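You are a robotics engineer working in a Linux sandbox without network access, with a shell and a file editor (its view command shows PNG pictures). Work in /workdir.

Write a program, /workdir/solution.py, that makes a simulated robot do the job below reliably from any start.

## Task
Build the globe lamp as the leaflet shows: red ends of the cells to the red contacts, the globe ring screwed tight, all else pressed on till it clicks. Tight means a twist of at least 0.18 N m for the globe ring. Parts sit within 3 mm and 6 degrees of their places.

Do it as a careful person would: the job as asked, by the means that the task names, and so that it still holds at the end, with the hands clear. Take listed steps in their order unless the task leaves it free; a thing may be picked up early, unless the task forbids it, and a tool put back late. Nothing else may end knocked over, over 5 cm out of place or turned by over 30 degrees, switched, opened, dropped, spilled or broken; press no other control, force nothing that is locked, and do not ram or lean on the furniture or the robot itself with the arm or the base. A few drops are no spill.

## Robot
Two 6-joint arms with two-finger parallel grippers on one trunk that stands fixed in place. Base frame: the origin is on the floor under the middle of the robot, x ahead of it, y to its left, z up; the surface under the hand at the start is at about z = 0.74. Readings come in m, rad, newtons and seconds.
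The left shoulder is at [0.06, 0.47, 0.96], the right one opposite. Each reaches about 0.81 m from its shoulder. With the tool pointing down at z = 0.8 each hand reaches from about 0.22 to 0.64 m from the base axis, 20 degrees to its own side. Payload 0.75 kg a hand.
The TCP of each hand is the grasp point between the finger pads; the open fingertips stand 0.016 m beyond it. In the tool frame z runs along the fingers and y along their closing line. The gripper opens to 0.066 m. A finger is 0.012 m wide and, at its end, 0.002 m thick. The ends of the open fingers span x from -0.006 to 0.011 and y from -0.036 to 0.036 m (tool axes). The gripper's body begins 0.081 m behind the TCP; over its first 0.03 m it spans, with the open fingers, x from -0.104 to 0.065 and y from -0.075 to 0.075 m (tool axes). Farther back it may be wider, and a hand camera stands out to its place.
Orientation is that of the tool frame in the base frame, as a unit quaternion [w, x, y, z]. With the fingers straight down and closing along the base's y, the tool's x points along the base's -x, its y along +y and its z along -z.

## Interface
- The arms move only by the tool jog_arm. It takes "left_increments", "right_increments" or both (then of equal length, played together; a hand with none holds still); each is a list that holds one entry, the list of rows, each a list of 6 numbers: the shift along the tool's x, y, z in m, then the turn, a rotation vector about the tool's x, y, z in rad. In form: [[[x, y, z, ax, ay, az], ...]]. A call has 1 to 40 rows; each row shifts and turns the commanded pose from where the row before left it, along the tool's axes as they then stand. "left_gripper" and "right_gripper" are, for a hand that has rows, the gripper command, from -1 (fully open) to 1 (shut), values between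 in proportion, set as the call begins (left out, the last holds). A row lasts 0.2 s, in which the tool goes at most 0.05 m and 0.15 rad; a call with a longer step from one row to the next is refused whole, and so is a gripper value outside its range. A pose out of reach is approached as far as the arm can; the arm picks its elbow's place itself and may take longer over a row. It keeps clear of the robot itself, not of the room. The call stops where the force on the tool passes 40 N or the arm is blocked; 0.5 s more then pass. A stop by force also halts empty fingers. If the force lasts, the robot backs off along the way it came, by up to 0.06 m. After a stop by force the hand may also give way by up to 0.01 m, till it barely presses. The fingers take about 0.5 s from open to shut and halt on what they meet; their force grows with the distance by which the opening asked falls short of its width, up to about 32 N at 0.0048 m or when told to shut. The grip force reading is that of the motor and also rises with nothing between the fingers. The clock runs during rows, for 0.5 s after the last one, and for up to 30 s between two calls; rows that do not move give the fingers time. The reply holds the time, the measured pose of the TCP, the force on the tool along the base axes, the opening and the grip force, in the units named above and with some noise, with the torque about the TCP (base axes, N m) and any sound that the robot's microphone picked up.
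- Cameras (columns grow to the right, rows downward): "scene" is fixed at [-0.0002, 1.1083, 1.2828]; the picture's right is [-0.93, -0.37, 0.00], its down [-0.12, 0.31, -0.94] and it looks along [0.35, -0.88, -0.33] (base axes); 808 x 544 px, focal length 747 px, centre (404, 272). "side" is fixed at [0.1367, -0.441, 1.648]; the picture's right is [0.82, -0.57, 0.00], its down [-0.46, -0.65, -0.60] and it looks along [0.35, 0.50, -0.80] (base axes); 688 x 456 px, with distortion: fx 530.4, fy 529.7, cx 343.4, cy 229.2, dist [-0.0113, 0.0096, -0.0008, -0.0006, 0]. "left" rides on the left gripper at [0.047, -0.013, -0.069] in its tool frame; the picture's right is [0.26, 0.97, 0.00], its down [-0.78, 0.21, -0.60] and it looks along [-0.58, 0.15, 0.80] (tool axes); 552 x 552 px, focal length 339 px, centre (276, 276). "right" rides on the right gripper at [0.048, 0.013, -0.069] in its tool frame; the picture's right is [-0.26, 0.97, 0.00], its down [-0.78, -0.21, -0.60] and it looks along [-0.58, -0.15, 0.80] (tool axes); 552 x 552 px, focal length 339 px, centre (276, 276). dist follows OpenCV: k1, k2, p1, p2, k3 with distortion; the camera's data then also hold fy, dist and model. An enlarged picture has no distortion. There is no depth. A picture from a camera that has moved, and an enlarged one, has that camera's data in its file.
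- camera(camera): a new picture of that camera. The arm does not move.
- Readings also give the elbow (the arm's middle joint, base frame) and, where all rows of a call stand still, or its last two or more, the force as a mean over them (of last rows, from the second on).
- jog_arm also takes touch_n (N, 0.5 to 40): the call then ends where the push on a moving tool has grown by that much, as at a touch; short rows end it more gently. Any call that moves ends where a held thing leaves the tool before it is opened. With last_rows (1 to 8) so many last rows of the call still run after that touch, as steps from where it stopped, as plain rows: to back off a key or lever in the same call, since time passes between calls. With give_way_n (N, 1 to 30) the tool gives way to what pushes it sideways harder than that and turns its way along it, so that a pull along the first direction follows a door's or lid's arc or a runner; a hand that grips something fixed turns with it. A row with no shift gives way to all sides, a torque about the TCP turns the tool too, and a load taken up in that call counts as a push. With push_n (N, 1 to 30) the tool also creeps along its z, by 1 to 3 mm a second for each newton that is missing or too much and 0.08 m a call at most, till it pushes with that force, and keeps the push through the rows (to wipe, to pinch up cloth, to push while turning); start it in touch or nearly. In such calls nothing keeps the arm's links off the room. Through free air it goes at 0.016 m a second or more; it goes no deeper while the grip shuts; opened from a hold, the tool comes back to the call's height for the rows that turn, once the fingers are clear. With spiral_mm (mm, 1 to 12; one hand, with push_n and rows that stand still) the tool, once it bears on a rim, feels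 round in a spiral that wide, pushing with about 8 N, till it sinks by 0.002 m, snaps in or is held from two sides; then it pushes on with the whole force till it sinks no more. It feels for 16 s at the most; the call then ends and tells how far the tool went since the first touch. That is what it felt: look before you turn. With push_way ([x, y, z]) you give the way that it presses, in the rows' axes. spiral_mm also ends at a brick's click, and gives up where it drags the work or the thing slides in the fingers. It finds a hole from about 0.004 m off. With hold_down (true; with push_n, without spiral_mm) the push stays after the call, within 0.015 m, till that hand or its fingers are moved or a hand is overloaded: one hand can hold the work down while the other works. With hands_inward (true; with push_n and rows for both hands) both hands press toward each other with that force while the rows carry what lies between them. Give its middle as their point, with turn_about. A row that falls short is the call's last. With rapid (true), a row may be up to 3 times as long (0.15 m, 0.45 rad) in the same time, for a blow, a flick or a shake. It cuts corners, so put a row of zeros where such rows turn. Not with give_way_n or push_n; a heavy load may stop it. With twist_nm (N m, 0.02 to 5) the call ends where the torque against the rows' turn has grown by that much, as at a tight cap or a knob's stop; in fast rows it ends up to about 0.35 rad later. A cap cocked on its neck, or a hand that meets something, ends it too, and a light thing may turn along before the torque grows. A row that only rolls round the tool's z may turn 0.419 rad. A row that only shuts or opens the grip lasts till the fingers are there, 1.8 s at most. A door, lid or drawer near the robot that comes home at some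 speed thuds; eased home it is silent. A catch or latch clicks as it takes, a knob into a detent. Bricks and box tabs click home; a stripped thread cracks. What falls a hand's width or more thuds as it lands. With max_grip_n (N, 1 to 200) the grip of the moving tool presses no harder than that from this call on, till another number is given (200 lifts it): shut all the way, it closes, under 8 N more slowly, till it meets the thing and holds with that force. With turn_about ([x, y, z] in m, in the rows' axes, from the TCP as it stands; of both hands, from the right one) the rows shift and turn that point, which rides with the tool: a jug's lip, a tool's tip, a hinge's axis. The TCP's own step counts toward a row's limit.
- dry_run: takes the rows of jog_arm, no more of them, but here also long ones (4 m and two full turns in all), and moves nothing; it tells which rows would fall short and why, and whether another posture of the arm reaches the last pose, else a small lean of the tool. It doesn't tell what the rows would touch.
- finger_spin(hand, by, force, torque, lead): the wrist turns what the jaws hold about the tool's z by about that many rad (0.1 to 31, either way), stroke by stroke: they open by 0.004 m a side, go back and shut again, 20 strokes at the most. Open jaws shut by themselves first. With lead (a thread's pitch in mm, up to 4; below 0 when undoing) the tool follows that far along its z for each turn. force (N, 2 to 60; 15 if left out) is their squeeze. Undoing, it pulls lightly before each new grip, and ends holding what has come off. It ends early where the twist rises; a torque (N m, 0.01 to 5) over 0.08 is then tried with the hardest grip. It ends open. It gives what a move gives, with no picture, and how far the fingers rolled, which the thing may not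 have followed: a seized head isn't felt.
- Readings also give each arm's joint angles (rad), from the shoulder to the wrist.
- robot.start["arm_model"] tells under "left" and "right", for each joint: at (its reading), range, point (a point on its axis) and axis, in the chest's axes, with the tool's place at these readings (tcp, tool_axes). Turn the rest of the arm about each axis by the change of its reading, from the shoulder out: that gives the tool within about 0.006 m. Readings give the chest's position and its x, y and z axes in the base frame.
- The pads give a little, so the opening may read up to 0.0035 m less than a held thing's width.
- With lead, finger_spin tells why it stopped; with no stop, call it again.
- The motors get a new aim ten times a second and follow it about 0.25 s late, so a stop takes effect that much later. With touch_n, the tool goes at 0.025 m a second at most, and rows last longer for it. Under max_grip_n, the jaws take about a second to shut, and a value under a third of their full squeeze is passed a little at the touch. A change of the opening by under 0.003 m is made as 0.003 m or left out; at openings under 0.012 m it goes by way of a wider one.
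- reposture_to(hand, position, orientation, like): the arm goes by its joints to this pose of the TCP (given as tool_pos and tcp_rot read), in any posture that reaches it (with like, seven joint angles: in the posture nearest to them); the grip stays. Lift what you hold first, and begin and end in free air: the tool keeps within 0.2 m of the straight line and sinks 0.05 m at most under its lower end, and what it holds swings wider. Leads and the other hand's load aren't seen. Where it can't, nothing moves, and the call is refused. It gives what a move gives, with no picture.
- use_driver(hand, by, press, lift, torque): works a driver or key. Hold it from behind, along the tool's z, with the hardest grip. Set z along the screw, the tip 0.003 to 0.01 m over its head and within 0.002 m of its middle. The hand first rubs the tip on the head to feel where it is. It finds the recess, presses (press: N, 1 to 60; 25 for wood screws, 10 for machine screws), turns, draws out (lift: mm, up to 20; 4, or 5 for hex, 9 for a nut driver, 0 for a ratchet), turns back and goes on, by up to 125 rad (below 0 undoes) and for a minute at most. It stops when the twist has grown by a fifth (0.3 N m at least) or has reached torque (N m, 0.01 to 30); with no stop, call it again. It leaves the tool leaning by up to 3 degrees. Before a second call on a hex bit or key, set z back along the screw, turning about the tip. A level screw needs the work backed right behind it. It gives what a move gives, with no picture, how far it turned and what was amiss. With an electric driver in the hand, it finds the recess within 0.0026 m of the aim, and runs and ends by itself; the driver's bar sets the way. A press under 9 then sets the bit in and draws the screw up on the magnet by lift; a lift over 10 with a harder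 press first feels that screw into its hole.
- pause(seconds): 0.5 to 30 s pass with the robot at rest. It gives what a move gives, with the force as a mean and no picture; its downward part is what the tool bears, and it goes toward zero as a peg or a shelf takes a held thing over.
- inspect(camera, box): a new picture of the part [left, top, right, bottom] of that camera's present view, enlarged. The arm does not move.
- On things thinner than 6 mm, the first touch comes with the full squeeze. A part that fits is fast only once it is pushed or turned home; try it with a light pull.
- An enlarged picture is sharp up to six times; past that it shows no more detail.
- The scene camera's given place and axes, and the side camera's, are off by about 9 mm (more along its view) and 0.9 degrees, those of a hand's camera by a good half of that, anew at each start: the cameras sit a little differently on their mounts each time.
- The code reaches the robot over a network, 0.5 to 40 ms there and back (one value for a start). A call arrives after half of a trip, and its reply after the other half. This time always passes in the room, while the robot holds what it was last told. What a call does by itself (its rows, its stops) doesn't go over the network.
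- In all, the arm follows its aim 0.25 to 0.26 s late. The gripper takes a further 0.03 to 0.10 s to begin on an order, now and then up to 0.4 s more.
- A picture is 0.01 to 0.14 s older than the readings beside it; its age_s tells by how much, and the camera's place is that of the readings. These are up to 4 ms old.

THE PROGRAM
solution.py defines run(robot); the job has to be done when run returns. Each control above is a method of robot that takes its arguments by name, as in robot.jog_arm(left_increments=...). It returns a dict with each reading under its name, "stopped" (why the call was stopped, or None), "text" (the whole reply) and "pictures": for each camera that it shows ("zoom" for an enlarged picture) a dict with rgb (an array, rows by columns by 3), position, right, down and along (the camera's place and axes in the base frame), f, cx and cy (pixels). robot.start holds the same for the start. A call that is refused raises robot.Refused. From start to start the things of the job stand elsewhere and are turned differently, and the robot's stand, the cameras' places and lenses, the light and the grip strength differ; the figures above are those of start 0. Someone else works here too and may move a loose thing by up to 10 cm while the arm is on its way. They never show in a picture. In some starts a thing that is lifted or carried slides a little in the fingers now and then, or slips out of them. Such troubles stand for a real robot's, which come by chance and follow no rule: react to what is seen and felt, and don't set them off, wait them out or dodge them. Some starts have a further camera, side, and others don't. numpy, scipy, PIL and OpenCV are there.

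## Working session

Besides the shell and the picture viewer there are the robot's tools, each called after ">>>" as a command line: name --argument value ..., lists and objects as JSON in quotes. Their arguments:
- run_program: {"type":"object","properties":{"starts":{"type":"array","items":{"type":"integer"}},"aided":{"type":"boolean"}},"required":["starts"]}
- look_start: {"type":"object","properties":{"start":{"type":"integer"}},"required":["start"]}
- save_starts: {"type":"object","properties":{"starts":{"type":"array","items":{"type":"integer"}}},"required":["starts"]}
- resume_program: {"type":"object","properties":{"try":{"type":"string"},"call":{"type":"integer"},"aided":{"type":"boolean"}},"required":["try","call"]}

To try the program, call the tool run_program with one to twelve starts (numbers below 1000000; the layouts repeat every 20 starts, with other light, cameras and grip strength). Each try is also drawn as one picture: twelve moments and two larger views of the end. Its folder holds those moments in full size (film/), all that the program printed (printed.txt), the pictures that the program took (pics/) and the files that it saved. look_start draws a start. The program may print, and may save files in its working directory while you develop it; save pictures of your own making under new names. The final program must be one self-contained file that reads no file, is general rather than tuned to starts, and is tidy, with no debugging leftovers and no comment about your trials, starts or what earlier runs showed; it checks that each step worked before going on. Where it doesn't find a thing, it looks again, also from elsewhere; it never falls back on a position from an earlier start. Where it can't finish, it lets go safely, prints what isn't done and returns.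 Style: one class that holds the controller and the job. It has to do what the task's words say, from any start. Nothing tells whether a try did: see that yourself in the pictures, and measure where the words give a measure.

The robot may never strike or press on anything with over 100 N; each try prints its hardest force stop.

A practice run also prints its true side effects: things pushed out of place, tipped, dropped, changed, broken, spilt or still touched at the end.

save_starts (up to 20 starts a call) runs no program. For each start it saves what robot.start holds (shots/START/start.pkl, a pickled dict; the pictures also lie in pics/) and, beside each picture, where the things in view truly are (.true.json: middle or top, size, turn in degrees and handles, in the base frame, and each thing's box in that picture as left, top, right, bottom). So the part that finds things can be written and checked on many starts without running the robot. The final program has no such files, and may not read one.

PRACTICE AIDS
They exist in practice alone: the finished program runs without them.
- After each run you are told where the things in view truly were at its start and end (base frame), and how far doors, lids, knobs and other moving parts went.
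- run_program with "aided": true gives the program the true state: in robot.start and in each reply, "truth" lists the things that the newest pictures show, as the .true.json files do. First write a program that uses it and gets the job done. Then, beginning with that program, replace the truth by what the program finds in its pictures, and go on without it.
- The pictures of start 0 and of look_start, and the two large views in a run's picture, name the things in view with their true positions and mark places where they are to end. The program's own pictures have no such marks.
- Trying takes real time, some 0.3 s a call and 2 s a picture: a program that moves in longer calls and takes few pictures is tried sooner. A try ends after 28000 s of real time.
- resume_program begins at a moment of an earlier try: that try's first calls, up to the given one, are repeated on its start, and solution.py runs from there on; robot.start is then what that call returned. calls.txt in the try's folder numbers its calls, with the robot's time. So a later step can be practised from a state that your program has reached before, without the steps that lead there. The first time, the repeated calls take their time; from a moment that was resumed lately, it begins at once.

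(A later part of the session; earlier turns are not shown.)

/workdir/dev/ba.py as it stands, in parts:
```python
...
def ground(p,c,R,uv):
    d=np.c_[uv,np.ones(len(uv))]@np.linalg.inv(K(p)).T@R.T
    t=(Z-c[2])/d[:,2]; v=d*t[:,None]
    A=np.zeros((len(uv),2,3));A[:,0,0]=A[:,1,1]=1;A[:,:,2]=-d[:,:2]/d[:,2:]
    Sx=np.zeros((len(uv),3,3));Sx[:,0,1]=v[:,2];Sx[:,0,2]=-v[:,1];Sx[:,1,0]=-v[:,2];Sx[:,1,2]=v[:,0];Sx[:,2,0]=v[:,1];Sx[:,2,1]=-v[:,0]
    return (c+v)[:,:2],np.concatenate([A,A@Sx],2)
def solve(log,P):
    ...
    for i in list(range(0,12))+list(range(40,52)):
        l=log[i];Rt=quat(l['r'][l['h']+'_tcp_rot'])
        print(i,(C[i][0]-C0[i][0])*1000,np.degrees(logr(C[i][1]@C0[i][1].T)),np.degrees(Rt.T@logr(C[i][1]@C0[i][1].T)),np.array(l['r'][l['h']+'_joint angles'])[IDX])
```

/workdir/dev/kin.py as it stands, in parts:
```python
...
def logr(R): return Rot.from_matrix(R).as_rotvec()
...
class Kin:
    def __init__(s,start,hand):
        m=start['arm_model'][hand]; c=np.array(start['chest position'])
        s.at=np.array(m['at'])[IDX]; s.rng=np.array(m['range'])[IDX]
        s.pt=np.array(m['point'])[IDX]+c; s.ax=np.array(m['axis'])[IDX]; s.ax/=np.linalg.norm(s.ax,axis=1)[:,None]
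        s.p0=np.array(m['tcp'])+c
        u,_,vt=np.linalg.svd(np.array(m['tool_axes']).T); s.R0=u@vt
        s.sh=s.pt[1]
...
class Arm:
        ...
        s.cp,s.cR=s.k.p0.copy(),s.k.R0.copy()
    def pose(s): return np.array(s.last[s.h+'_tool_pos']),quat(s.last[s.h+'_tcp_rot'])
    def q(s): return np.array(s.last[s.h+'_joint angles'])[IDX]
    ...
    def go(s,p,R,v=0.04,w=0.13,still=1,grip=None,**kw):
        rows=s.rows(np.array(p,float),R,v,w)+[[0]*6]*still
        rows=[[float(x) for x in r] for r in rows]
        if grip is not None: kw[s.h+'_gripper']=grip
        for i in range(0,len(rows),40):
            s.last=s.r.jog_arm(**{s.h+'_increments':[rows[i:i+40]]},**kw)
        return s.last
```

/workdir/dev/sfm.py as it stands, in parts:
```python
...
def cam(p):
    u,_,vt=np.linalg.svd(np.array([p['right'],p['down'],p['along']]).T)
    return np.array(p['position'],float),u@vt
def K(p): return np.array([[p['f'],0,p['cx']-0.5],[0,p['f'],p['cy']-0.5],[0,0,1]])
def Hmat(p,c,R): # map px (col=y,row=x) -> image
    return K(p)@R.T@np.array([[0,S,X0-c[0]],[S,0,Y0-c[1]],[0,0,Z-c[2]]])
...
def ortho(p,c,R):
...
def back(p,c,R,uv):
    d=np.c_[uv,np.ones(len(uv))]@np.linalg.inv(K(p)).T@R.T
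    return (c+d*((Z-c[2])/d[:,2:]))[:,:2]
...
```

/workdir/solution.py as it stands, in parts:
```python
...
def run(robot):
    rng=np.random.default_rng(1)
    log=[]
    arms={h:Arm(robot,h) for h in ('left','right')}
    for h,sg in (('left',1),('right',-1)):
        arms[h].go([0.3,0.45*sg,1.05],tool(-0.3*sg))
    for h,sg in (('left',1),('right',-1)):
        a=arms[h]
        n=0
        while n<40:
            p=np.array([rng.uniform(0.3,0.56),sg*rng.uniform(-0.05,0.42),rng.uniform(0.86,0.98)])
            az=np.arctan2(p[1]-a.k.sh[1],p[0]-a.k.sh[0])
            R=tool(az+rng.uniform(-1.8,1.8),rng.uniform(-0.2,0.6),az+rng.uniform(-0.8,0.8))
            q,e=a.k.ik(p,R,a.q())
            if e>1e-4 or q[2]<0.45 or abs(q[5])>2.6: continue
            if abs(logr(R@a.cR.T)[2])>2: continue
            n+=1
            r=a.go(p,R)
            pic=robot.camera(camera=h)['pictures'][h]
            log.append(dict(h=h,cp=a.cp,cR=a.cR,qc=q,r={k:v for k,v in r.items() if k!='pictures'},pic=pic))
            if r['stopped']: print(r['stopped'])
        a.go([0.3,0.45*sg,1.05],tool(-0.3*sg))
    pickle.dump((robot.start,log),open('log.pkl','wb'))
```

```bash
cd /workdir; cat > dev/ba2.py <<'E'
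import sys; sys.path.insert(0,'/workdir/dev')
from ba import *
run=sys.argv[1]
st,log=pickle.load(open(run+'/log.pkl','rb'));C=pickle.load(open(run+'/cams.pkl','rb'))
C0=[cam(l['pic']) for l in log]
def matches(C):
    O=[]
    for l,c in zip(log,C):
        G,M=ortho(l['pic'],*c)
        im=np.clip(128+G*1000,0,255).astype(np.uint8)
        ok=cv2.erode(M.astype(np.uint8),np.ones((33,33),np.uint8))[::20,::20]>0
        O.append((im,ok))
    P=[]
    for i in range(len(log)):
        for j in range(i):
            rr,cc=np.nonzero(O[i][1]&O[j][1])
            if len(rr)<8: continue
            a=np.c_[cc,rr].astype(np.float32)*20
            b,s,e=cv2.calcOpticalFlowPyrLK(O[i][0],O[j][0],a,None,winSize=(29,29),maxLevel=0)
            k=[]
            for n in range(len(a)):
                A=cv2.getRectSubPix(O[i][0],(29,29),tuple(map(float,a[n]))).astype(float).ravel();B=cv2.getRectSubPix(O[j][0],(29,29),tuple(map(float,b[n]))).astype(float).ravel()
                A-=A.mean();B-=B.mean()
                if s[n] and A@B>0.7*np.sqrt((A@A)*(B@B)) and np.abs(a[n]-b[n]).max()<4:k.append(n)
            if len(k)<5: continue
            P.append((i,j,cv2.perspectiveTransform(a[k][None].astype(float),Hmat(log[i]['pic'],*C[i]))[0],cv2.perspectiveTransform(b[k][None].astype(float),Hmat(log[j]['pic'],*C[j]))[0]))
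    return P
def undist(p,uv,x):
    m=(uv-[p['cx']-.5,p['cy']-.5]-x[1:3]*100)/(p['f']*(1+x[0]));r2=(m**2).sum(1,keepdims=True)
    return m*(1+x[3]*r2)*p['f']+[p['cx']-.5,p['cy']-.5]
def gi(i,C,X,uv):
    p=log[i]['pic'];x=X[int(log[i]['h']=='right')]
    g,J=ground(p,*C[i],undist(p,uv,x))
    Jx=np.stack([(back(p,*C[i],undist(p,uv,x+1e-5*e))-g)/1e-5 for e in np.eye(4)],2)
    return g,np.concatenate([J,Jx],2)
P=matches(C);n=len(C);print(len(P),sum(len(p[2]) for p in P))
for wi in (1e14,1e2):
  X=np.zeros((2,4))
  for it in range(8):
    H=np.zeros((6*n+8,6*n+8));g=np.zeros(6*n+8);E=[];sig=max(0.0003,0.002*0.6**it)
    for i,j,a,b in P:
        x,Ja=gi(i,C,X,a);y,Jb=gi(j,C,X,b)
        r=x-y;e=np.linalg.norm(r,axis=1);E.append(e);w=1/(1+(e/sig)**2)/sig**2
        hi,hj=[6*n+4*(log[k]['h']=='right') for k in (i,j)]
        J=np.concatenate([Ja,-Jb],2);ix=np.r_[6*i:6*i+6,hi:hi+4,6*j:6*j+6,hj:hj+4]
        np.add.at(H,np.ix_(ix,ix),np.einsum('n,nki,nkj->ij',w,J,J,optimize=True));np.add.at(g,ix,np.einsum('n,nki,nk->i',w,J,r))
    for i in range(n):
        w=np.r_[[1/0.01**2]*3,[1/0.06**2]*3];r=np.r_[C[i][0]-C0[i][0],logr(C[i][1]@C0[i][1].T)]
        H[6*i:6*i+6,6*i:6*i+6]+=np.diag(w);g[6*i:6*i+6]+=w*r
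    H[-8:,-8:]+=wi*np.eye(8);g[-8:]+=wi*X.ravel()
    v=np.zeros(6*n+8);v[2:6*n:6]=1/n;H+=1e13*np.outer(v,v);g+=1e13*v*np.mean([C[i][0][2]-C0[i][0][2] for i in range(n)])
    d=-np.linalg.solve(H,g);X+=d[-8:].reshape(2,4)
    C=[(c+x[:3],rv(x[3:])@R) for (c,R),x in zip(C,d[:-8].reshape(n,6))]
  print('res',np.median(np.concatenate(E))*1000,X*100)
  pickle.dump((C,X),open(run+'/cams2_%d.pkl'%(wi<1e5),'wb'))
E
time python3 dev/ba2.py runs/004_start11
```

```text
1883 99697
res 0.41547769655095756 [[ 0.  0. -0.  0.]
 [ 0. -0.  0.  0.]]
res 0.41468244646779134 [[ 0.36 -0.12  0.54 -0.06]
 [ 0.19  0.06  0.47  0.01]]
real	0m56.544s
user	0m52.929s
sys	0m1.650s
```

```bash
cd /workdir; cat > dev/fitk.py <<'E'
import sys; sys.path.insert(0,'/workdir/dev')
from ba import *
run=sys.argv[1]
st,log=pickle.load(open(run+'/log.pkl','rb'));C,X=pickle.load(open(run+'/cams2_0.pkl','rb'))
for h in ('left','right'):
    k=Kin(st,h);ids=[i for i,l in enumerate(log) if l['h']==h]
    rows=[];qp=None
    for i in ids:
        l=log[i];q=np.array(l['r'][h+'_joint angles'])[IDX];c0,R0=cam(l['pic'])
        p,R,J,A,Pt=k.fk(q,True)
        e=np.r_[C[i][0]-c0,logr(C[i][1]@R0.T)]
        tw=lambda a,pt:np.r_[np.cross(a,c0-pt),a]
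        sh=lambda a:np.r_[a,0,0,0]
        Jq=np.array([tw(A[j],Pt[j]) for j in range(6)]).T
        F={}
        F['base']=np.array([sh(a) for a in np.eye(3)]+[tw(a,k.sh) for a in np.eye(3)[:2]]).T
        F['off']=Jq
        F['cam']=np.array([sh(a) for a in R.T]+[tw(a,c0) for a in R.T]).T
        ms=[(0.8,(Pt[1]+Pt[2])/2,1),(0.7,(Pt[2]+Pt[4])/2,3),(0.8,(Pt[4]+p)/2,5)]
        tau=np.array([sum(m*A[j]@np.cross(c-Pt[j],[0,0,-9.8]) for m,c,jj in ms if jj>=j or (jj==3 and j<=3)) for j in range(6)])
        F['grav']=(Jq*tau)[:,1:5]
        F['link']=np.array([sh((Pt[2]-Pt[1])/.3),sh(A[3]),sh(A[1])]).T
        F['lag']=Jq*(l['qc']-q)*50
        F['dir']=Jq*(np.sign(q-qp) if qp is not None else 0)
        F['gain']=Jq*(q-k.at)
        F['scale']=sh(c0-k.sh)[:,None]
        F['sin']=np.hstack([Jq*np.sin(q),Jq*np.cos(q)])
        F['tilt']=np.array([tw(np.cross(A[j],A[j+1]),Pt[j+1]) for j in (0,2,3,4)]+[tw(Pt[2]-Pt[1],Pt[2])/.3]).T
        qp=q;rows.append((e,F))
    W=np.r_[[1/0.0005]*3,[1/0.002]*3]
    for names in (['base','cam'],['off','cam'],['base','off','cam'],['base','off','cam','grav'],['base','off','cam','grav','link','tilt'],['base','off','cam','grav','lag'],['base','off','cam','grav','dir'],['base','off','cam','grav','gain'],['base','off','cam','grav','sin'],['base','off','cam','grav','scale']):
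        M=np.vstack([np.hstack([F[n] for n in names])*W[:,None] for e,F in rows]);y=np.concatenate([e*W for e,F in rows])
        w=np.ones(len(y))
        for it in range(5):
            x=np.linalg.solve((M.T*w)@M+np.eye(M.shape[1])/0.05**2,(M.T*w)@y);r=y-M@x;w=1/(1+(r/3)**2)
        r=(r.reshape(-1,6)/W)*1000
        print(h,names,'rms',np.sqrt((r**2).mean(0)),'mad',1.48*np.median(np.abs(r),0))
        if len(names)>3:print('     ',x[-rows[0][1][names[-1]].shape[1]:]*1000 if len(names)>4 else x*1000)
E
python3 dev/fitk.py runs/004_start11; cat dev/o16.txt | cut -c1-200 | sed -n '2,6p;15,18p'
```

```text
left ['base', 'cam'] rms [1.11 1.23 1.89 5.11 5.85 4.16] mad [1.02 1.19 2.07 5.62 6.84 1.89]
left ['off', 'cam'] rms [1.32 1.57 0.64 1.33 1.29 1.52] mad [0.96 1.71 0.52 0.93 1.12 1.19]
left ['base', 'off', 'cam'] rms [1.11 1.35 0.77 1.35 1.34 1.12] mad [0.75 1.94 0.71 1.1  1.15 0.97]
left ['base', 'off', 'cam', 'grav'] rms [1.06 1.18 0.69 1.55 1.8  1.  ] mad [0.63 1.61 0.38 1.5  1.67 1.07]
      [  0.04  -0.91  -5.72  -0.67   0.75  -7.87  -7.68 -16.52  12.   -14.66  27.89  -0.92  -6.84  -2.25  -2.65  -3.13 -29.46   0.18   6.17   2.42  -4.28]
left ['base', 'off', 'cam', 'grav', 'link', 'tilt'] rms [0.3  0.23 0.38 1.19 1.23 0.9 ] mad [0.23 0.2  0.31 1.08 0.56 0.88]
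      [-2.04  0.17 -0.69  0.38 -0.6 ]
left ['base', 'off', 'cam', 'grav', 'lag'] rms [0.8  0.88 0.76 1.93 2.35 1.24] mad [0.73 1.32 0.51 1.7  2.43 1.09]
      [ -3.15  -0.42  -2.19 -13.72  -3.46  -5.1 ]
left ['base', 'off', 'cam', 'grav', 'dir'] rms [0.95 1.02 0.67 1.53 1.71 1.44] mad [0.72 1.17 0.49 1.39 1.52 1.96]
      [-1.33 -0.35 -1.04  0.45 -0.67 -0.34]
left ['base', 'off', 'cam', 'grav', 'gain'] rms [0.46 0.42 0.39 1.45 1.5  2.1 ] mad [0.48 0.41 0.32 1.4  0.99 2.56]
      [ -7.25   1.73 -16.79  -2.15 -17.13  -0.5 ]
left ['base', 'off', 'cam', 'grav', 'sin'] rms [0.41 0.39 0.4  1.49 1.44 1.99] mad [0.34 0.34 0.37 1.24 1.06 2.3 ]
      [ -6.51   9.56 -13.04  -2.22   1.86  -0.87   2.97  17.14  20.59  -0.27  26.59  -0.67]
left ['base', 'off', 'cam', 'grav', 'scale'] rms [0.31 0.24 0.41 1.19 1.18 0.96] mad [0.21 0.23 0.31 0.97 0.59 0.99]
      [-13.41]
right ['base', 'cam'] rms [ 1.42  2.56  5.69 16.84 25.37 18.19] mad [ 1.32  2.03  6.65 15.23 25.2  15.34]
right ['off', 'cam'] rms [1.22 1.75 1.22 3.21 2.66 1.83] mad [1.6  1.57 0.76 2.41 1.39 1.6 ]
right ['base', 'off', 'cam'] rms [0.96 1.52 0.82 2.59 2.61 1.35] mad [1.21 1.76 0.77 1.49 1.47 1.27]
right ['base', 'off', 'cam', 'grav'] rms [0.82 1.38 0.8  2.84 2.97 1.25] mad [1.04 1.53 0.52 1.35 1.27 1.01]
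      [  0.68   1.98  -4.35   1.45   7.69 -14.91 -13.97 -21.99  66.4  -41.58   9.59   2.34   3.17  -3.23  -7.42   8.85   7.98  -0.76  10.02  -0.49  -5.96]
right ['base', 'off', 'cam', 'grav', 'link', 'tilt'] rms [0.22 0.41 0.77 2.3  2.06 1.27] mad [0.24 0.34 0.36 1.14 0.8  1.03]
      [-1.55  0.15 -2.93 -0.78 -1.01]
right ['base', 'off', 'cam', 'grav', 'lag'] rms [0.7  1.08 0.73 2.99 2.71 1.25] mad [0.83 1.18 0.54 2.07 1.51 1.02]
      [ 0.16 -0.43 -2.91 -9.38 -3.64 -3.89]
right ['base', 'off', 'cam', 'grav', 'dir'] rms [0.66 1.3  0.74 2.58 2.69 1.85] mad [0.66 1.12 0.44 1.63 1.51 1.64]
      [-1.61 -0.43 -1.26 -0.07 -1.01 -1.37]
right ['base', 'off', 'cam', 'grav', 'gain'] rms [0.58 0.57 0.82 2.7  2.74 2.25] mad [0.59 0.68 0.53 1.01 0.94 2.59]
      [ -7.58 -11.06 -19.64  -0.28 -14.15  -0.58]
right ['base', 'off', 'cam', 'grav', 'sin'] rms [0.47 0.52 0.8  2.63 2.77 2.1 ] mad [0.51 0.55 0.45 1.18 1.17 2.15]
      [ -7.6   12.05 -12.07  -2.38  -1.22  -0.38   3.24  21.82  20.62  -1.19  19.72  -2.76]
right ['base', 'off', 'cam', 'grav', 'scale'] rms [0.23 0.42 0.79 2.31 2.05 1.21] mad [0.27 0.41 0.37 1.32 1.27 0.92]
      [-14.49]
```

```bash
cd /workdir; sleep 100; cat dev/o16.txt | head -3; python3 dev/ba2.py runs/004_start16; sed -i "s/for names in (.*):$/for names in (['off','cam','sim'],['off','cam','sim','grav'],['off','cam','sim','grav','dir'],['off','cam','sim','grav','lag'],['off','cam','sim','grav','link'],['off','cam','sim','grav','base']):/; s/        F\['sin'\]=/        F['sim']=np.array([sh(c0-[0,0,0.74]),sh([1,0,0]),sh([0,1,0]),tw(np.array([0,0,1.]),np.zeros(3))]).T\n        F['sin']=/; s/if len(names)>3:/if len(names)>2:/" dev/fitk.py; python3 dev/fitk.py runs/004_start11;python3 dev/fitk.py runs/004_start16
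```

```text
2001 102.0 [950, 814, 1030, 1089, 894, 1030, 1109, 1079, 674, 966, 925, 1073, 869, 1008, 1121, 953, 1025, 395, 965, 753, 815, 811, 529, 1097, 1041, 1040, 854, 1072, 761, 1006, 957, 1069, 1077, 624, 1147, 1002, 936, 738, 1044, 877, 1089, 806, 586, 913, 960, 757, 884, 1000, 880, 814, 1028, 1084, 633, 963, 1043, 755, 1107, 926, 1072, 942, 836, 1050, 806, 1033, 1100, 1118, 1061, 984, 746, 754, 900, 1048, 1062, 778, 1119, 1011, 837, 996, 552, 991]
res 0.45790486405716563
0 [-2.04 11.45 -3.08] [-5.15 -0.97  6.2 ] [ 1.85  4.63 -6.4 ] [0.18 0.19 1.96 0.02 0.94 1.59]
1769 83241
res 0.2002508449574951 [[ 0.  0. -0.  0.]
 [ 0.  0. -0. -0.]]
res 0.19993141393528635 [[ 0.05  0.04  0.1   0.03]
 [ 0.05  0.03 -0.02 -0.03]]
left ['off', 'cam', 'sim'] rms [0.31 0.25 0.4  1.27 1.33 1.07] mad [0.18 0.26 0.24 1.   1.05 1.04]
      [ -5.29   2.41  -5.28  12.52 -15.64  30.36  -0.6   -6.69  -1.    -2.18  -2.7  -26.19 -13.18   4.57   2.55   3.29]
left ['off', 'cam', 'sim', 'grav'] rms [0.31 0.25 0.4  1.25 1.3  1.07] mad [0.19 0.26 0.26 1.23 0.9  1.15]
      [ -5.27   1.89  -4.69  12.63 -15.59  30.28  -0.6   -6.69  -0.89  -2.25  -2.78 -26.31 -13.12   4.58   2.54   3.27   0.04  -0.17   3.03   1.93]
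left ['off', 'cam', 'sim', 'grav', 'dir'] rms [0.31 0.25 0.4  1.29 1.3  0.93] mad [0.19 0.26 0.27 1.24 1.07 0.67]
      [ 0.01 -0.03  0.   -0.11 -0.17 -0.44]
left ['off', 'cam', 'sim', 'grav', 'lag'] rms [0.31 0.24 0.39 1.29 1.28 0.96] mad [0.19 0.24 0.26 1.18 0.89 0.86]
      [-0.49 -0.02  0.17 -0.99 -0.23 -1.43]
left ['off', 'cam', 'sim', 'grav', 'link'] rms [0.31 0.24 0.38 1.22 1.29 1.07] mad [0.22 0.28 0.29 1.14 0.8  1.21]
      [0.35 0.44 0.53]
left ['off', 'cam', 'sim', 'grav', 'base'] rms [0.31 0.24 0.41 1.19 1.18 0.96] mad [0.21 0.23 0.31 0.97 0.59 0.99]
      [ 2.38  1.27  0.52 -1.4   0.43]
right ['off', 'cam', 'sim'] rms [0.35 0.5  1.23 3.27 2.66 1.79] mad [0.41 0.46 1.   2.54 1.38 1.41]
      [ -9.83  -8.61   5.88  71.47 -42.8    5.54   3.21   3.89  -3.04  -8.42   9.02   9.64 -13.4    8.55  -1.61  -5.91]
right ['off', 'cam', 'sim', 'grav'] rms [0.35 0.43 1.04 2.93 2.28 1.78] mad [0.34 0.45 0.93 2.19 1.19 1.62]
      [ -9.85  -0.75  -5.13  71.6  -42.82   6.67   3.23   3.85  -3.31  -7.96   8.85   8.31 -13.06   8.27  -1.58  -6.06  -1.05   3.22   6.26  -6.52]
right ['off', 'cam', 'sim', 'grav', 'dir'] rms [0.35 0.41 1.03 2.67 2.09 1.78] mad [0.34 0.4  0.91 2.05 1.26 1.5 ]
      [-0.3   0.55 -0.09 -0.32 -0.93 -0.45]
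right ['off', 'cam', 'sim', 'grav', 'lag'] rms [0.33 0.43 0.87 2.39 2.17 1.67] mad [0.4  0.46 0.77 1.66 1.49 1.7 ]
      [-0.82 -0.55 -2.92  1.56 -3.88 -1.56]
right ['off', 'cam', 'sim', 'grav', 'link'] rms [0.27 0.45 1.02 2.96 2.32 1.78] mad [0.29 0.4  0.95 2.08 1.18 1.49]
      [-4.12 -2.69 -0.98]
right ['off', 'cam', 'sim', 'grav', 'base'] rms [0.23 0.42 0.79 2.31 2.05 1.21] mad [0.27 0.41 0.37 1.32 1.27 0.93]
      [ 4.18 -0.79  1.16  3.26  6.83]
left ['off', 'cam', 'sim'] rms [0.37 0.45 0.56 2.54 1.39 1.37] mad [0.31 0.41 0.6  3.   1.38 0.94]
      [ -9.24  -0.34  -3.2   92.33 -33.84  17.81  -6.29   5.54   9.41  -3.51   2.34 -18.41   8.9   -5.36   3.31  11.96]
left ['off', 'cam', 'sim', 'grav'] rms [0.37 0.42 0.53 2.65 1.34 1.38] mad [0.32 0.41 0.58 3.18 1.23 1.02]
      [ -9.28   1.41  -3.13  92.4  -33.9   17.45  -6.29   5.55   9.35  -3.49   2.17 -18.67   8.94  -5.43   3.3   12.03  -0.2   -0.16   4.19   1.06]
left ['off', 'cam', 'sim', 'grav', 'dir'] rms [0.36 0.4  0.51 2.58 1.36 1.34] mad [0.33 0.37 0.61 2.59 1.18 1.11]
      [-0.07  0.09 -0.48  0.62 -0.01 -0.29]
left ['off', 'cam', 'sim', 'grav', 'lag'] rms [0.35 0.44 0.55 1.62 1.19 1.28] mad [0.39 0.41 0.56 1.58 1.2  1.17]
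      [-2.46  0.04 -0.59 -5.98 -1.33 -3.57]
left ['off', 'cam', 'sim', 'grav', 'link'] rms [0.38 0.41 0.51 2.51 1.31 1.37] mad [0.41 0.37 0.57 2.64 1.15 1.02]
      [-0.86 -0.7  -0.56]
left ['off', 'cam', 'sim', 'grav', 'base'] rms [0.35 0.39 0.51 0.92 0.85 1.51] mad [0.4  0.3  0.52 0.76 0.95 1.29]
      [-2.75  1.65 -0.73 -5.37 -8.07]
right ['off', 'cam', 'sim'] rms [0.26 0.34 0.6  1.64 1.25 1.52] mad [0.3  0.34 0.6  1.6  1.13 1.63]
      [  2.19   2.1    0.37 -26.27  -1.4   20.94  -7.88   0.24  -2.08  -1.57   2.48  30.97   8.77  -9.13  -0.03  -2.1 ]
right ['off', 'cam', 'sim', 'grav'] rms [0.27 0.3  0.55 1.65 1.24 1.52] mad [0.28 0.25 0.61 1.62 1.3  1.56]
      [  2.23  -2.26   6.45 -26.29  -1.25  21.3   -7.87   0.23  -1.82  -1.69   2.6   30.79   8.56  -8.93  -0.05  -1.97   0.53  -1.73   1.91   3.38]
right ['off', 'cam', 'sim', 'grav', 'dir'] rms [0.28 0.26 0.55 1.61 1.19 1.41] mad [0.28 0.23 0.6  1.66 1.27 1.46]
      [-0.11 -0.57 -0.8  -0.16 -0.24 -0.57]
right ['off', 'cam', 'sim', 'grav', 'lag'] rms [0.27 0.31 0.54 1.43 1.1  1.5 ] mad [0.28 0.24 0.57 0.94 1.13 1.57]
      [-0.59  0.13  0.54 -2.09  2.32 -0.72]
right ['off', 'cam', 'sim', 'grav', 'link'] rms [0.26 0.31 0.55 1.58 1.14 1.49] mad [0.22 0.32 0.6  1.45 1.16 1.52]
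      [1.38 0.55 0.86]
right ['off', 'cam', 'sim', 'grav', 'base'] rms [0.21 0.26 0.19 0.88 0.71 1.19] mad [0.13 0.22 0.18 0.6  0.83 0.82]
      [-4.49 -0.14 -0.02 -2.34 -5.74]
```

```bash
cd /workdir; cat > dev/stiff.py <<'E'
import sys; sys.path.insert(0,'/workdir/dev')
from ba import *
for run in sys.argv[1:]:
  st,log=pickle.load(open(run+'/log.pkl','rb'))
  for h in ('left','right'):
    k=Kin(st,h);T=[];D=[];Q=[]
    for l in log:
        if l['h']!=h: continue
        q=np.array(l['r'][h+'_joint angles'])[IDX];p,R,J,A,P=k.fk(q,True)
        T.append(J.T@np.r_[l['r'][h+'_ft_force'],l['r'][h+'_ft_torque']]);D.append(q-l['qc']);Q.append(q)
    T=np.array(T);D=np.array(D)
    for j in range(6):
        a=np.polyfit(D[:,j],T[:,j],1);print(h,j,a,'res %.3f'%np.std(T[:,j]-np.polyval(a,D[:,j])),np.percentile(D[:,j],[5,25,50,75,95])*1000)
E
python3 dev/stiff.py runs/004_start11 runs/004_start16
```

```text
left 0 [71.41  0.23] res 0.569 [-7.39 -3.94 -1.91  0.43  3.22]
left 1 [-29.85   1.27] res 1.445 [-13.21 -11.73  -3.41  20.97  28.59]
left 2 [314.53   1.05] res 3.906 [-11.41  -6.41   3.25   8.49  14.48]
left 3 [-2.26  0.01] res 0.245 [-4.17  1.27  6.02 10.42 16.42]
left 4 [67.25  0.57] res 3.302 [-6.47 -2.15  2.81  7.75 11.39]
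left 5 [1.71 0.01] res 0.045 [-16.42 -11.28  -5.8    0.37   6.74]
right 0 [61.99  0.14] res 0.613 [-6.61 -3.61 -1.04  0.13  2.98]
right 1 [-33.63   0.67] res 1.466 [-19.43 -13.11  -5.88  17.28  28.65]
right 2 [329.95   0.81] res 3.141 [-18.44  -7.67   1.42   8.9   14.51]
right 3 [ 3.4  -0.07] res 0.214 [-0.02  3.35 11.55 20.32 26.22]
right 4 [-116.95    0.69] res 3.001 [-8.04 -3.41  1.33  6.33 16.84]
right 5 [1.58 0.  ] res 0.053 [-20.63 -11.59  -6.39  -2.78   1.02]
left 0 [30.01  0.14] res 0.688 [-6.44 -3.48 -1.52  0.68  2.71]
left 1 [-55.18   1.29] res 1.461 [-16.02 -11.23  -3.56  18.58  24.43]
left 2 [314.53   1.06] res 3.542 [-18.18  -8.54   1.29  11.04  20.21]
left 3 [-7.49  0.03] res 0.232 [-3.83  0.57  6.12 11.51 18.32]
left 4 [-131.56    1.13] res 3.281 [-8.35 -3.96  2.79  7.73 13.43]
left 5 [2.85 0.01] res 0.055 [-15.12  -9.81  -4.11   5.49   8.62]
right 0 [64.78  0.27] res 0.633 [-7.77 -6.28 -3.21 -0.22  3.81]
right 1 [-30.44   1.15] res 1.614 [-13.44 -10.41  -4.64  21.02  29.63]
right 2 [373.08   0.83] res 3.420 [-11.63  -7.06  -0.95   9.08  15.95]
right 3 [ 4.89 -0.06] res 0.240 [-1.85  4.21  9.41 16.25 24.47]
right 4 [-77.27   0.98] res 3.223 [-7.93 -3.22  2.05  5.21 12.67]
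right 5 [1.35 0.  ] res 0.053 [-18.22 -11.99  -7.58  -4.38   4.73]
```

```bash
mkdir -p /workdir/src /workdir/dev/cache; cd /workdir; cat > src/a_geom.py <<'E'
"""Builds the globe lamp with two arms, guided by the hand cameras."""
from types import SimpleNamespace

import cv2
import numpy as np
from scipy.spatial.transform import Rotation

MM = 0.001
TABLE = 0.74
X, Y, Z = np.eye(3)
JOINTS = [0, 1, 3, 4, 5, 6]


# ---------------------------------------------------------------- poses

def unit(v):
    return v / (np.linalg.norm(v, axis=-1, keepdims=True) + 1e-12)


def rot(vector):
    return Rotation.from_rotvec(vector).as_matrix()


def rotvec(matrix):
    return Rotation.from_matrix(matrix[:3, :3]).as_rotvec()


def pose(position=(0, 0, 0), turn=(0, 0, 0)):
    """A 4 x 4 pose from a position and a rotation vector or matrix."""
    T = np.eye(4)
    T[:3, 3] = position
    T[:3, :3] = rot(turn) if np.ndim(turn) == 1 else Rotation.from_matrix(turn).as_matrix()
    return T


def inv(T):
    return np.linalg.inv(T)


def apply(T, points):
    return np.asarray(points) @ T[:3, :3].T + T[:3, 3]


def nudged(T, twist):
    """T shifted by twist[:3] and turned about its own origin by twist[3:], in base axes."""
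    return pose(T[:3, 3] + twist[:3], rot(twist[3:]) @ T[:3, :3])


def gap(A, B):
    """The twist that takes B to A."""
    return np.r_[A[:3, 3] - B[:3, 3], rotvec(A[:3, :3] @ B[:3, :3].T)]


def raised(T, height):
    return pose(Z * height) @ T


def heading(T):
    return np.arctan2(T[1, 0], T[0, 0])


def flat(x, y, yaw=0.0, z=TABLE):
    return pose((x, y, z), Z * yaw)


def downward(position, yaw, lean=0.0, towards=0.0):
    """A tool pose whose camera looks along yaw and whose fingers lean towards a direction."""
    leaning = rot(lean * np.array([np.sin(towards), -np.cos(towards), 0]))
    return pose(position, leaning @ rot(Z * yaw) @ np.diag([-1.0, 1, -1]))


def wrap(angle):
    return (angle + np.pi) % (2 * np.pi) - np.pi


def cauchy(error, scale):
    return 1 / (1 + (error / scale) ** 2)


# ---------------------------------------------------------------- arm kinematics
# An arm's errors: mount shift (3), mount tilt (2), joint offsets (6), sag of four joints (4),
# camera shift (3) and camera turn (3).

ERROR_SPREAD = np.r_[0.004, 0.004, 0.008, [0.008] * 2, [0.012] * 3, [0.06] * 3, [0.003] * 4,
                     [0.006] * 3, [0.007] * 3]


def chain(arm, q):
    """The nominal tool pose at joint angles q, with each joint's axis and a point on it."""
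    turns = Rotation.from_rotvec(arm.axes * (q - arm.at)[:, None]).as_matrix()
    R, t = np.eye(3), np.zeros(3)
    axes, points = np.empty((6, 3)), np.empty((6, 3))
    for i in range(6):
        axes[i], points[i] = R @ arm.axes[i], R @ arm.points[i] + t
        R = R @ turns[i]
        t = points[i] - R @ arm.points[i]
    T = np.eye(4)
    T[:3, :3], T[:3, 3] = R, t
    return T @ arm.tool_at, axes, points


def twists(axes, points, at):
    """How a frame at the given place moves for a turn about each axis (one column each)."""
    return np.vstack([np.cross(axes, at - points).T, axes.T])


def weight_torques(T, axes, points):
    """Rough torques of the arm's own weight on its second to fifth joint."""
    masses = np.array([(points[1] + points[2]) / 2, (points[2] + points[4]) / 2, (points[4] + T[:3, 3]) / 2])
    levers = [(masses[first:] - points[j]).sum(0) for j, first in ((1, 0), (2, 1), (3, 2), (4, 2))]
    return (axes[1:5] * np.cross(levers, -7.5 * Z)).sum(1)


def true_chain(arm, q):
    """As chain, but where the arm really is when its joints read q."""
    e = arm.errors
    sag = np.r_[0, e[11:15] * weight_torques(*chain(arm, q)), 0]
    T, axes, points = chain(arm, q + e[5:11] + sag)
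    mount = pose(arm.shoulder + e[:3], np.r_[e[3:5], 0]) @ pose(-arm.shoulder)
    return mount @ T, axes @ mount[:3, :3].T, apply(mount, points)


def camera_mount(arm):
    return nudged(arm.mount, arm.errors[15:])


def camera_model(arm, q):
    """The hand camera's true pose at q and its derivative by the arm's errors."""
    T, axes, points = true_chain(arm, q)
    C = T @ camera_mount(arm)
    joints = twists(axes, points, C[:3, 3])
    return C, np.hstack([np.eye(6, 3), twists(np.eye(2, 3), arm.shoulder, C[:3, 3]), joints,
                         joints[:, 1:5] * weight_torques(T, axes, points), np.kron(np.eye(2), T[:3, :3])])


def solve_joints(arm, T, q, model=true_chain):
    """Joint angles near q that put the tool at T, or None."""
    q = np.array(q, float)
    for _ in range(40):
        now, axes, points = model(arm, q)
        error = gap(T, now)
        if np.abs(error).max() < 2e-6:
            return q
        J = twists(axes, points, now[:3, 3])
        step = np.linalg.solve(J.T @ J + 1e-7 * np.eye(6), J.T @ error)
        q += step / max(1, np.abs(step).max() / 0.4)
    return None


def wrist_distance(arm, T):
    return np.linalg.norm(apply(T, -arm.hand_length * Z) - arm.shoulder)


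def joints_for(arm, T):
    """The elbow-up joint angles that put the tool at T, or None where it is out of reach."""
    if not 0.17 < wrist_distance(arm, T) < 0.602:
        return None
    wrist = apply(T, -arm.hand_length * Z) - arm.shoulder
    bearing = np.arctan2(wrist[1], wrist[0])
    bend = 2 * np.arccos(np.linalg.norm(wrist) / 0.607)
    rise = np.arcsin(wrist[2] / np.linalg.norm(wrist))
    spin = wrap(np.arctan2(-T[1, 1], T[0, 1]) * -1 - np.pi / 2 - bearing)
    guess = [-arm.side * bearing, np.pi / 2 - rise - bend / 2, bend, 0, 1.2, arm.side * spin]
    q = solve_joints(arm, T, guess)
    if q is None:
        return None
    q[5] = wrap(q[5])
    fits = np.all((q > arm.range[:, 0] + 0.1) & (q < arm.range[:, 1] - 0.1))
    return q if fits and q[2] > 0.2 and q[4] > 0.25 and abs(q[3]) < 1.6 else None
E
cat > src/b_calib.py <<'E'


# ---------------------------------------------------------------- pictures
# A view holds a picture (rgb), its intrinsics (K), its camera pose (C), its arm and that arm's joints.

MAP_CORNER, MAP_STEP, MAP_SHAPE = np.array([0.1, -0.75]), 1.0 * MM, (800, 1500)


def project(view, points):
    """Pixels and depths of points of the base frame."""
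    local = (np.asarray(points) - view.C[:3, 3]) @ view.C[:3, :3]
    depth = local[..., 2]
    return local[..., :2] / np.maximum(depth, 1e-3)[..., None] * view.K[0, 0] + view.K[:2, 2], depth


def rays(view, pixels):
    local = (np.asarray(pixels, float) - view.K[:2, 2]) / view.K[0, 0]
    return local @ view.C[:3, :2].T + view.C[:3, 2]


def on_plane(view, pixels, z=TABLE):
    d = rays(view, pixels)
    return view.C[:3, 3] + d * (z - view.C[2, 3]) / d[..., 2:]


def map_points(step=1, z=TABLE):
    rows, cols = np.mgrid[:MAP_SHAPE[0]:step, :MAP_SHAPE[1]:step] * MAP_STEP
    return np.dstack([rows + MAP_CORNER[0], cols + MAP_CORNER[1], np.full(rows.shape, z)])


def map_to_picture(view, z=TABLE, step=1):
    """The homography from a map of the plane at height z (rows along x) to a view's picture."""
    x, y, height = np.r_[MAP_CORNER, z] - view.C[:3, 3]
    s = MAP_STEP * step
    return view.K @ view.C[:3, :3].T @ np.array([[0, s, x], [s, 0, y], [0, 0, height]])


def to_map(view, image, z=TABLE, step=1):
    """An image of the view's size as seen from straight above on the plane at height z."""
    H = map_to_picture(view, z, step)
    shape = (MAP_SHAPE[0] // step, MAP_SHAPE[1] // step)
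    out = cv2.warpPerspective(image, H, shape[::-1], flags=cv2.INTER_LINEAR | cv2.WARP_INVERSE_MAP)
    out[H[2, 0] * np.arange(shape[1]) + H[2, 1] * np.arange(shape[0])[:, None] + H[2, 2] < 0.02] = 0
    return out


def steep(view, limit):
    """Which pixels look down within a limit (the cosine to the vertical)."""
    rows, cols = np.indices(view.rgb.shape[:2])
    return unit(rays(view, np.dstack([cols, rows])))[..., 2] < -limit


def table_colour(views):
    """The commonest lit colour straight under the cameras."""
    seen = np.vstack([v.rgb[:140:4, ::4].reshape(-1, 3) for v in views]).astype(float)
    return np.median(seen[seen.max(1) > 60], axis=0)


def table_mask(view, colour):
    ratio = np.log((cv2.GaussianBlur(view.rgb, (0, 0), 1.5) + 4.0) / (colour + 4))
    like = (np.ptp(ratio, axis=2) < 0.3) & (np.abs(ratio.mean(2)) < 0.8)
    closed = cv2.morphologyEx(like.astype(np.uint8), cv2.MORPH_CLOSE, np.ones((9, 9), np.uint8))
    return cv2.erode(closed, np.ones((7, 7), np.uint8)) & steep(view, 0.43)


def grain(view, mask):
    """The table's grain on the map, and where it is valid."""
    valid = (to_map(view, mask.astype(np.float32)) > 0.99).astype(np.float32)
    grey = to_map(view, np.log(cv2.GaussianBlur(view.rgb.sum(2, dtype=np.float32), (0, 0), 0.7) + 30)) * valid
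    fine, coarse = (cv2.GaussianBlur(grey, (0, 0), s) / (cv2.GaussianBlur(valid, (0, 0), s) + 1e-6) for s in (0.9, 8))
    return np.clip(128 + 950 * (fine - coarse) * valid, 0, 255).astype(np.uint8), valid.astype(np.uint8)


def map_pixels(view, spots):
    return cv2.perspectiveTransform(np.asarray(spots, float)[None], map_to_picture(view))[0]


def rough_matches(views, grains):
    """Pixel pairs of the same spots of the table, for camera poses that are still degrees off."""
    sift, matcher, found, pairs = cv2.SIFT_create(1200, contrastThreshold=0.02), cv2.BFMatcher(), [], []
    for image, valid in grains:
        keys = {k.pt: cv2.KeyPoint(*k.pt, k.size, 0, k.response, k.octave)
                for k in sift.detect(image, cv2.erode(valid, np.ones((11, 11), np.uint8)))}
        keys, descriptors = sift.compute(image, list(keys.values()))
        found.append((np.array([k.pt for k in keys]), descriptors))
    for i, (a, first) in enumerate(found):
        for j, (b, second) in enumerate(found[:i]):
            if min(len(a), len(b)) < 20:
                continue
            good = np.array([(m.queryIdx, m.trainIdx) for m, other in matcher.knnMatch(first, second, 2)
                             if m.distance < 0.8 * other.distance
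                             and np.abs(a[m.queryIdx] - b[m.trainIdx]).max() * MAP_STEP < 0.1])
            if len(good) >= 12:
                _, agree = cv2.findHomography(a[good[:, 0]], b[good[:, 1]], cv2.RANSAC, 1.5)
                good = good[agree[:, 0] > 0]
            if len(good) >= 12:
                pairs.append((i, j, map_pixels(views[i], a[good[:, 0]]), map_pixels(views[j], b[good[:, 1]])))
    return pairs


def fine_matches(views, grains):
    """Many exact pixel pairs, for camera poses that are nearly right."""
    inner = [cv2.erode(valid, np.ones((31, 31), np.uint8))[::16, ::16] > 0 for _, valid in grains]
    pairs = []
    for i in range(len(views)):
        for j in range(i):
            a = np.argwhere(inner[i] & inner[j])[:, ::-1].astype(np.float32) * 16
            if len(a) < 6:
                continue
            b, ok, error = cv2.calcOpticalFlowPyrLK(grains[i][0], grains[j][0], a, None, winSize=(29, 29), maxLevel=0)
            good = (ok[:, 0] > 0) & (np.abs(a - b).max(1) < 4) & (error[:, 0] <= np.percentile(error, 85))
            if good.sum() >= 5:
                pairs.append((i, j, map_pixels(views[i], a[good]), map_pixels(views[j], b[good])))
    return pairs


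def ground_shift(view, pixels):
    """Where pixels lie on the table, and how that moves with the camera."""
    points = on_plane(view, pixels)
    d = points - view.C[:3, 3]
    slide = np.concatenate([np.broadcast_to(np.eye(2), (len(d), 2, 2)), -d[:, :2, None] / d[:, 2:, None]], 2)
    return points[:, :2], np.concatenate([slide, np.cross(d[:, None], slide)], 2)


def adjust(arms, views, pairs, scales):
    """Finds the arms' errors and the views' poses that make the matches agree; gives the median miss."""
    count, size = 6 * len(views), len(ERROR_SPREAD)
    own = {arm.name: count + size * k + np.arange(size) for k, arm in enumerate(arms)}
    stray = 1 / np.repeat([0.3 * MM, 0.0012], 3)
    misses = [np.array([np.inf])]
    for scale in scales:
        H, g, misses = np.zeros((count + size * len(arms),) * 2), np.zeros(count + size * len(arms)), misses[:1]

        def add(index, J, residual):
            H[np.ix_(index, index)] += J.T @ J
            g[index] += J.T @ residual

        for i, j, a, b in pairs:
            (first, Ja), (second, Jb) = ground_shift(views[i], a), ground_shift(views[j], b)
            residual, J = first - second, np.concatenate([Ja, -Jb], 2)
            heights = views[i].C[2, 3] + views[j].C[2, 3] - 2 * TABLE
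            J[:, :, [2, 8]] -= residual[:, :, None] / heights
            misses.append(np.linalg.norm(residual, axis=1))
            spread = scale * heights / 0.5
            weight = np.sqrt(cauchy(misses[-1], spread)) / (2 * spread)
            add(np.r_[6 * i:6 * i + 6, 6 * j:6 * j + 6], (J * weight[:, None, None]).reshape(-1, 12),
                (residual * weight[:, None]).ravel())
        for i, view in enumerate(views):
            C, J = camera_model(view.arm, view.q)
            add(np.r_[6 * i:6 * i + 6, own[view.arm.name]], np.hstack([np.eye(6), -J]) * stray[:, None],
                gap(view.C, C) * stray)
        for arm in arms:
            add(own[arm.name], np.diag(1 / ERROR_SPREAD), arm.errors / ERROR_SPREAD)
        step = -np.linalg.solve(H, g)
        for i, view in enumerate(views):
            view.C = nudged(view.C, step[6 * i:6 * i + 6])
        for arm in arms:
            arm.errors = arm.errors + step[own[arm.name]]
    return np.median(np.concatenate(misses))


def calibrate(arms, views):
    """Learns the arms' errors from the table's grain; gives the median miss of the matches."""
    colour = table_colour(views)
    masks = [table_mask(view, colour) for view in views]
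    for match, scales in ((rough_matches, np.geomspace(30, 0.6, 10)), (fine_matches, np.geomspace(1, 0.35, 5))):
        pairs = match(views, [grain(view, mask) for view, mask in zip(views, masks)])
        miss = adjust(arms, views, pairs, scales * MM)
    return miss
E
cat > src/t_ctl0.py <<'E'


SURVEY = [(0.27, 0.50, 1.00, 0, 0, 0), (0.40, 0.42, 0.95, 70, 15, -90), (0.46, 0.42, 0.91, -100, 20, 60),
          (0.50, 0.32, 0.98, -10, 5, 180), (0.28, 0.30, 0.90, 20, 18, 160), (0.45, 0.22, 0.89, -140, 25, -20),
          (0.27, 0.15, 1.02, 0, 8, 150), (0.46, 0.12, 0.97, 0, 8, -60), (0.36, 0.08, 0.89, 60, 22, -110),
          (0.29, 0.00, 0.95, -50, 0, 0), (0.49, 0.02, 0.90, -110, 33, -45), (0.36, 0.03, 0.90, -10, 15, 10)]
STILL = [0.0] * 6


class LampBuilder:
    def __init__(self, robot):
        self.robot = robot
        self.reply = robot.start
        self.arms = [self.new_arm("left", 1), self.new_arm("right", -1)]

    def new_arm(self, name, side):
        start = self.robot.start
        model, picture = start["arm_model"][name], start["pictures"][name]
        chest = pose(start["chest position"], np.transpose(start["chest axes"]))
        arm = SimpleNamespace(name=name, side=side, at=np.take(model["at"], JOINTS),
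                              range=np.take(model["range"], JOINTS, 0), errors=np.zeros(len(ERROR_SPREAD)),
                              axes=unit(np.take(model["axis"], JOINTS, 0)) @ chest[:3, :3].T,
                              points=apply(chest, np.take(model["point"], JOINTS, 0)),
                              tool_at=chest @ pose(model["tcp"], np.transpose(model["tool_axes"])))
        arm.shoulder = arm.points[1]
        arm.hand_length = np.linalg.norm(arm.tool_at[:3, 3] - arm.points[4])
        arm.mount = inv(arm.tool_at) @ self.read_camera(picture)
        arm.aim = arm.at.copy()
        return arm

    @staticmethod
    def read_camera(picture):
        return pose(picture["position"], np.transpose([picture[k] for k in ("right", "down", "along")]))

    def joints(self, arm):
        """The joint angles that best agree with the rounded readings of joints and tool."""
        q = np.take(self.reply[arm.name + "_joint angles"], JOINTS)
        w, x, y, z = self.reply[arm.name + "_tcp_rot"]
        read = pose(self.reply[arm.name + "_tool_pos"], Rotation.from_quat([x, y, z, w]).as_matrix())
        T, axes, points = chain(arm, q)
        weight = np.repeat([4.0, 0.5], 3)
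        J = twists(axes, points, T[:3, 3]) * weight[:, None]
        return q + np.linalg.solve(J.T @ J + np.eye(6), J.T @ (gap(read, T) * weight))

    def tool(self, arm):
        return true_chain(arm, self.joints(arm))[0]

    def look(self, arm, box=None):
        if box is None:
            picture = self.robot.camera(camera=arm.name)["pictures"][arm.name]
        else:
            picture = self.robot.inspect(camera=arm.name, box=box)["pictures"]["zoom"]
        q = solve_joints(arm, self.read_camera(picture) @ inv(arm.mount), self.joints(arm), chain)
        f = picture["f"]
        return SimpleNamespace(rgb=np.array(picture["rgb"]), arm=arm, q=q, C=camera_model(arm, q)[0],
                               K=np.array([[f, 0, picture["cx"] - 0.5], [0, f, picture["cy"] - 0.5], [0, 0, 1]]),
                               opening=self.reply[arm.name + "_opening"])

    def jog(self, arm, aim, step=0.04, still=1, **options):
        first, last = chain(arm, arm.aim)[0], chain(arm, aim)[0]
        count = int(np.ceil(max(np.linalg.norm(gap(last, first)[:3]) / step, np.abs(aim - arm.aim).max() / 0.1, 1e-6)))
        while True:
            way = [pose(first[:3, 3] + t * (last - first)[:3, 3], chain(arm, arm.aim + t * (aim - arm.aim))[0][:3, :3])
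                   for t in np.linspace(0, 1, count + 1)]
            steps = [inv(a) @ b for a, b in zip(way, way[1:])]
            rows = [np.r_[s[:3, 3], rotvec(s)] for s in steps]
            if max(np.linalg.norm(row[3:]) for row in rows) < 0.145:
                break
            count += 1
        rows = [row.tolist() for row in rows] + [STILL] * still
        for i in range(0, len(rows), 40):
            self.reply = self.robot.jog_arm(**{arm.name + "_increments": [rows[i:i + 40]]}, **options)
        arm.aim = aim
        if self.reply["stopped"]: print("STOP", self.reply["stopped"])

    def go(self, arm, T, **k):
        q = joints_for(arm, T)
        if q is None:
            print("unreachable", T[:3, 3]); return False
        self.jog(arm, q, **k)
        return True

    def park(self, arm):
        self.go(arm, downward((0.27, 0.5 * arm.side, 1.0), 0))

    def survey(self):
        views = []
        for arm in self.arms:
            self.park(arm)
        for arm in self.arms:
            for x, y, z, yaw, lean, towards in SURVEY:
                yaw, lean, towards = np.radians([yaw * arm.side, lean, towards * arm.side])
                if self.go(arm, downward((x, y * arm.side, z), yaw, lean, towards)):
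                    views.append(self.look(arm))
            self.park(arm)
        return views
E
cat src/a_geom.py src/b_calib.py src/t_ctl0.py > dev/lamp0.py
cat > dev/t1.py <<'E'
from lamp0 import *
import pickle
class R: pass
r=R(); r.start=pickle.load(open('/workdir/shots/0/start.pkl','rb'))
b=LampBuilder(r)
np.set_printoptions(precision=2,suppress=True)
for arm in b.arms:
    print(arm.mount)
    for x, y, z, yaw, lean, towards in SURVEY:
        yaw, lean, towards = np.radians([yaw * arm.side, lean, towards * arm.side])
        print(joints_for(arm,downward((x, y * arm.side, z), yaw, lean, towards)))
E
cd dev; python3 t1.py
```

```text
[[ 0.26 -0.78 -0.58  0.05]
 [ 0.97  0.21  0.15 -0.01]
 [ 0.   -0.6   0.8  -0.07]
 [ 0.    0.    0.    1.  ]]
[-0.14 -0.47  2.22 -0.    1.39 -0.14]
[-0.    0.01  1.95  0.28  1.19  1.11]
[ 0.29  0.2   1.87 -0.4   1.02 -1.25]
[0.32 0.44 1.21 0.03 1.57 0.14]
[0.6  0.09 2.06 0.08 1.3  0.92]
[ 0.62  0.25  1.91 -0.21  0.57 -1.67]
[0.96 0.17 1.49 0.06 1.6  0.96]
[0.7  0.54 1.09 0.05 1.38 0.69]
[0.78 0.46 1.56 0.42 1.   1.62]
[1.12 0.63 1.01 0.   1.51 0.24]
[ 0.81  0.65  1.24 -0.03  0.67 -1.09]
[ 1.06  0.62  1.2  -0.26  1.24  0.96]
[[-0.26 -0.78 -0.58  0.05]
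 [ 0.97 -0.21 -0.15  0.01]
 [ 0.   -0.6   0.8  -0.07]
 [ 0.    0.    0.    1.  ]]
[-0.14 -0.47  2.22 -0.    1.39 -0.14]
[-0.01  0.01  1.96  0.28  1.19  1.11]
[ 0.29  0.2   1.87 -0.4   1.02 -1.25]
[0.32 0.44 1.21 0.03 1.57 0.14]
[0.6  0.09 2.06 0.08 1.3  0.92]
[ 0.62  0.25  1.91 -0.21  0.57 -1.67]
[0.96 0.17 1.5  0.06 1.6  0.96]
[0.7  0.54 1.09 0.05 1.38 0.69]
[0.78 0.45 1.56 0.42 1.   1.62]
[1.12 0.63 1.01 0.   1.51 0.24]
[ 0.81  0.65  1.24 -0.02  0.67 -1.09]
[ 1.06  0.62  1.21 -0.26  1.24  0.96]
```

```bash
cd /workdir; cat > dev/util.py <<'E'
import pickle, numpy as np
def dump(views,path,extra=None):
    pickle.dump(dict(views=views,extra=extra),open(path,'wb'))
E
cat > solution.py <<'E'
import sys,time; sys.path.insert(0,'/workdir/dev')
from lamp0 import *
from util import *
np.set_printoptions(precision=1,suppress=True,linewidth=200)
def run(robot):
    b=LampBuilder(robot); truth=robot.start['truth']
    views=b.survey()
    dump(views,'survey.pkl',(b.arms,truth))
    t=time.time(); print('miss',calibrate(b.arms,views),time.time()-t)
    for a in b.arms: print(a.errors*1000)
    out=[]
    for th in truth:
        if th['name'] in('lamp leaflet','lamp cell'): continue
        c=np.array(th['centre']); arm=b.arms[0] if c[1]>-0.02 else b.arms[1]
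        az=np.arctan2(*(c-arm.shoulder)[1::-1])
        for yaw,lean,d in ((0,0,0.2),(0.9,0.3,0.17),(-0.9,0.3,0.17),(0,0.9,0.2)):
            T=downward((0,0,0),az+yaw,lean,az+yaw); C=T@camera_mount(arm)
            T[:3,3]=c-C[:3,3]-C[:3,:3]@unit(np.array([0,-0.4 if lean<0.8 else -0.25,1]))*(d+(0.05 if th['name']=='lamp base' else 0))
            T[2,3]=max(T[2,3],0.85)
            if b.go(arm,T):
                v=b.look(arm); v.name=th['name']; out.append(v)
                px,dep=project(v,c); r=339*max(th['size'])*0.7/dep
                box=[int(np.clip(x,0,552)) for x in (px[0]-r,px[1]-r,px[0]+r,px[1]+r)]
                v=b.look(arm,box); v.name=th['name']; out.append(v)
        b.go(arm,raised(b.tool(arm),0.06))
        b.park(arm)
    dump(out,'close.pkl',(b.arms,truth))
    out=[]
    for arm in b.arms:
        b.go(arm,downward((0.4,0.4*arm.side,0.92),0))
        for g in (-1,-0.5,0,0.5,0.9,-1):
            b.jog(arm,arm.aim,still=3,**{arm.name+'_gripper':g}); out.append(b.look(arm))
    dump(out,'fingers.pkl',(b.arms,truth))
    rng=np.random.default_rng(0); log=[]
    for arm,y in zip(b.arms,(0.1,-0.25)):
        b.go(arm,downward((0.42,y,0.88),0)); q0=arm.aim.copy()
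        for i in range(50):
            aim=q0+0.6*(arm.aim-q0)+rng.normal(size=6)*[0.004,0.014,0.012,0.01,0.008,0.01]*(1.5 if i%3==0 else 0.6)
            b.jog(arm,aim,still=i%2); log.append((arm.name,aim,b.joints(arm),i%2))
        b.park(arm)
    pickle.dump(log,open('fric.pkl','wb'))
E
```

```text
(no output)
```

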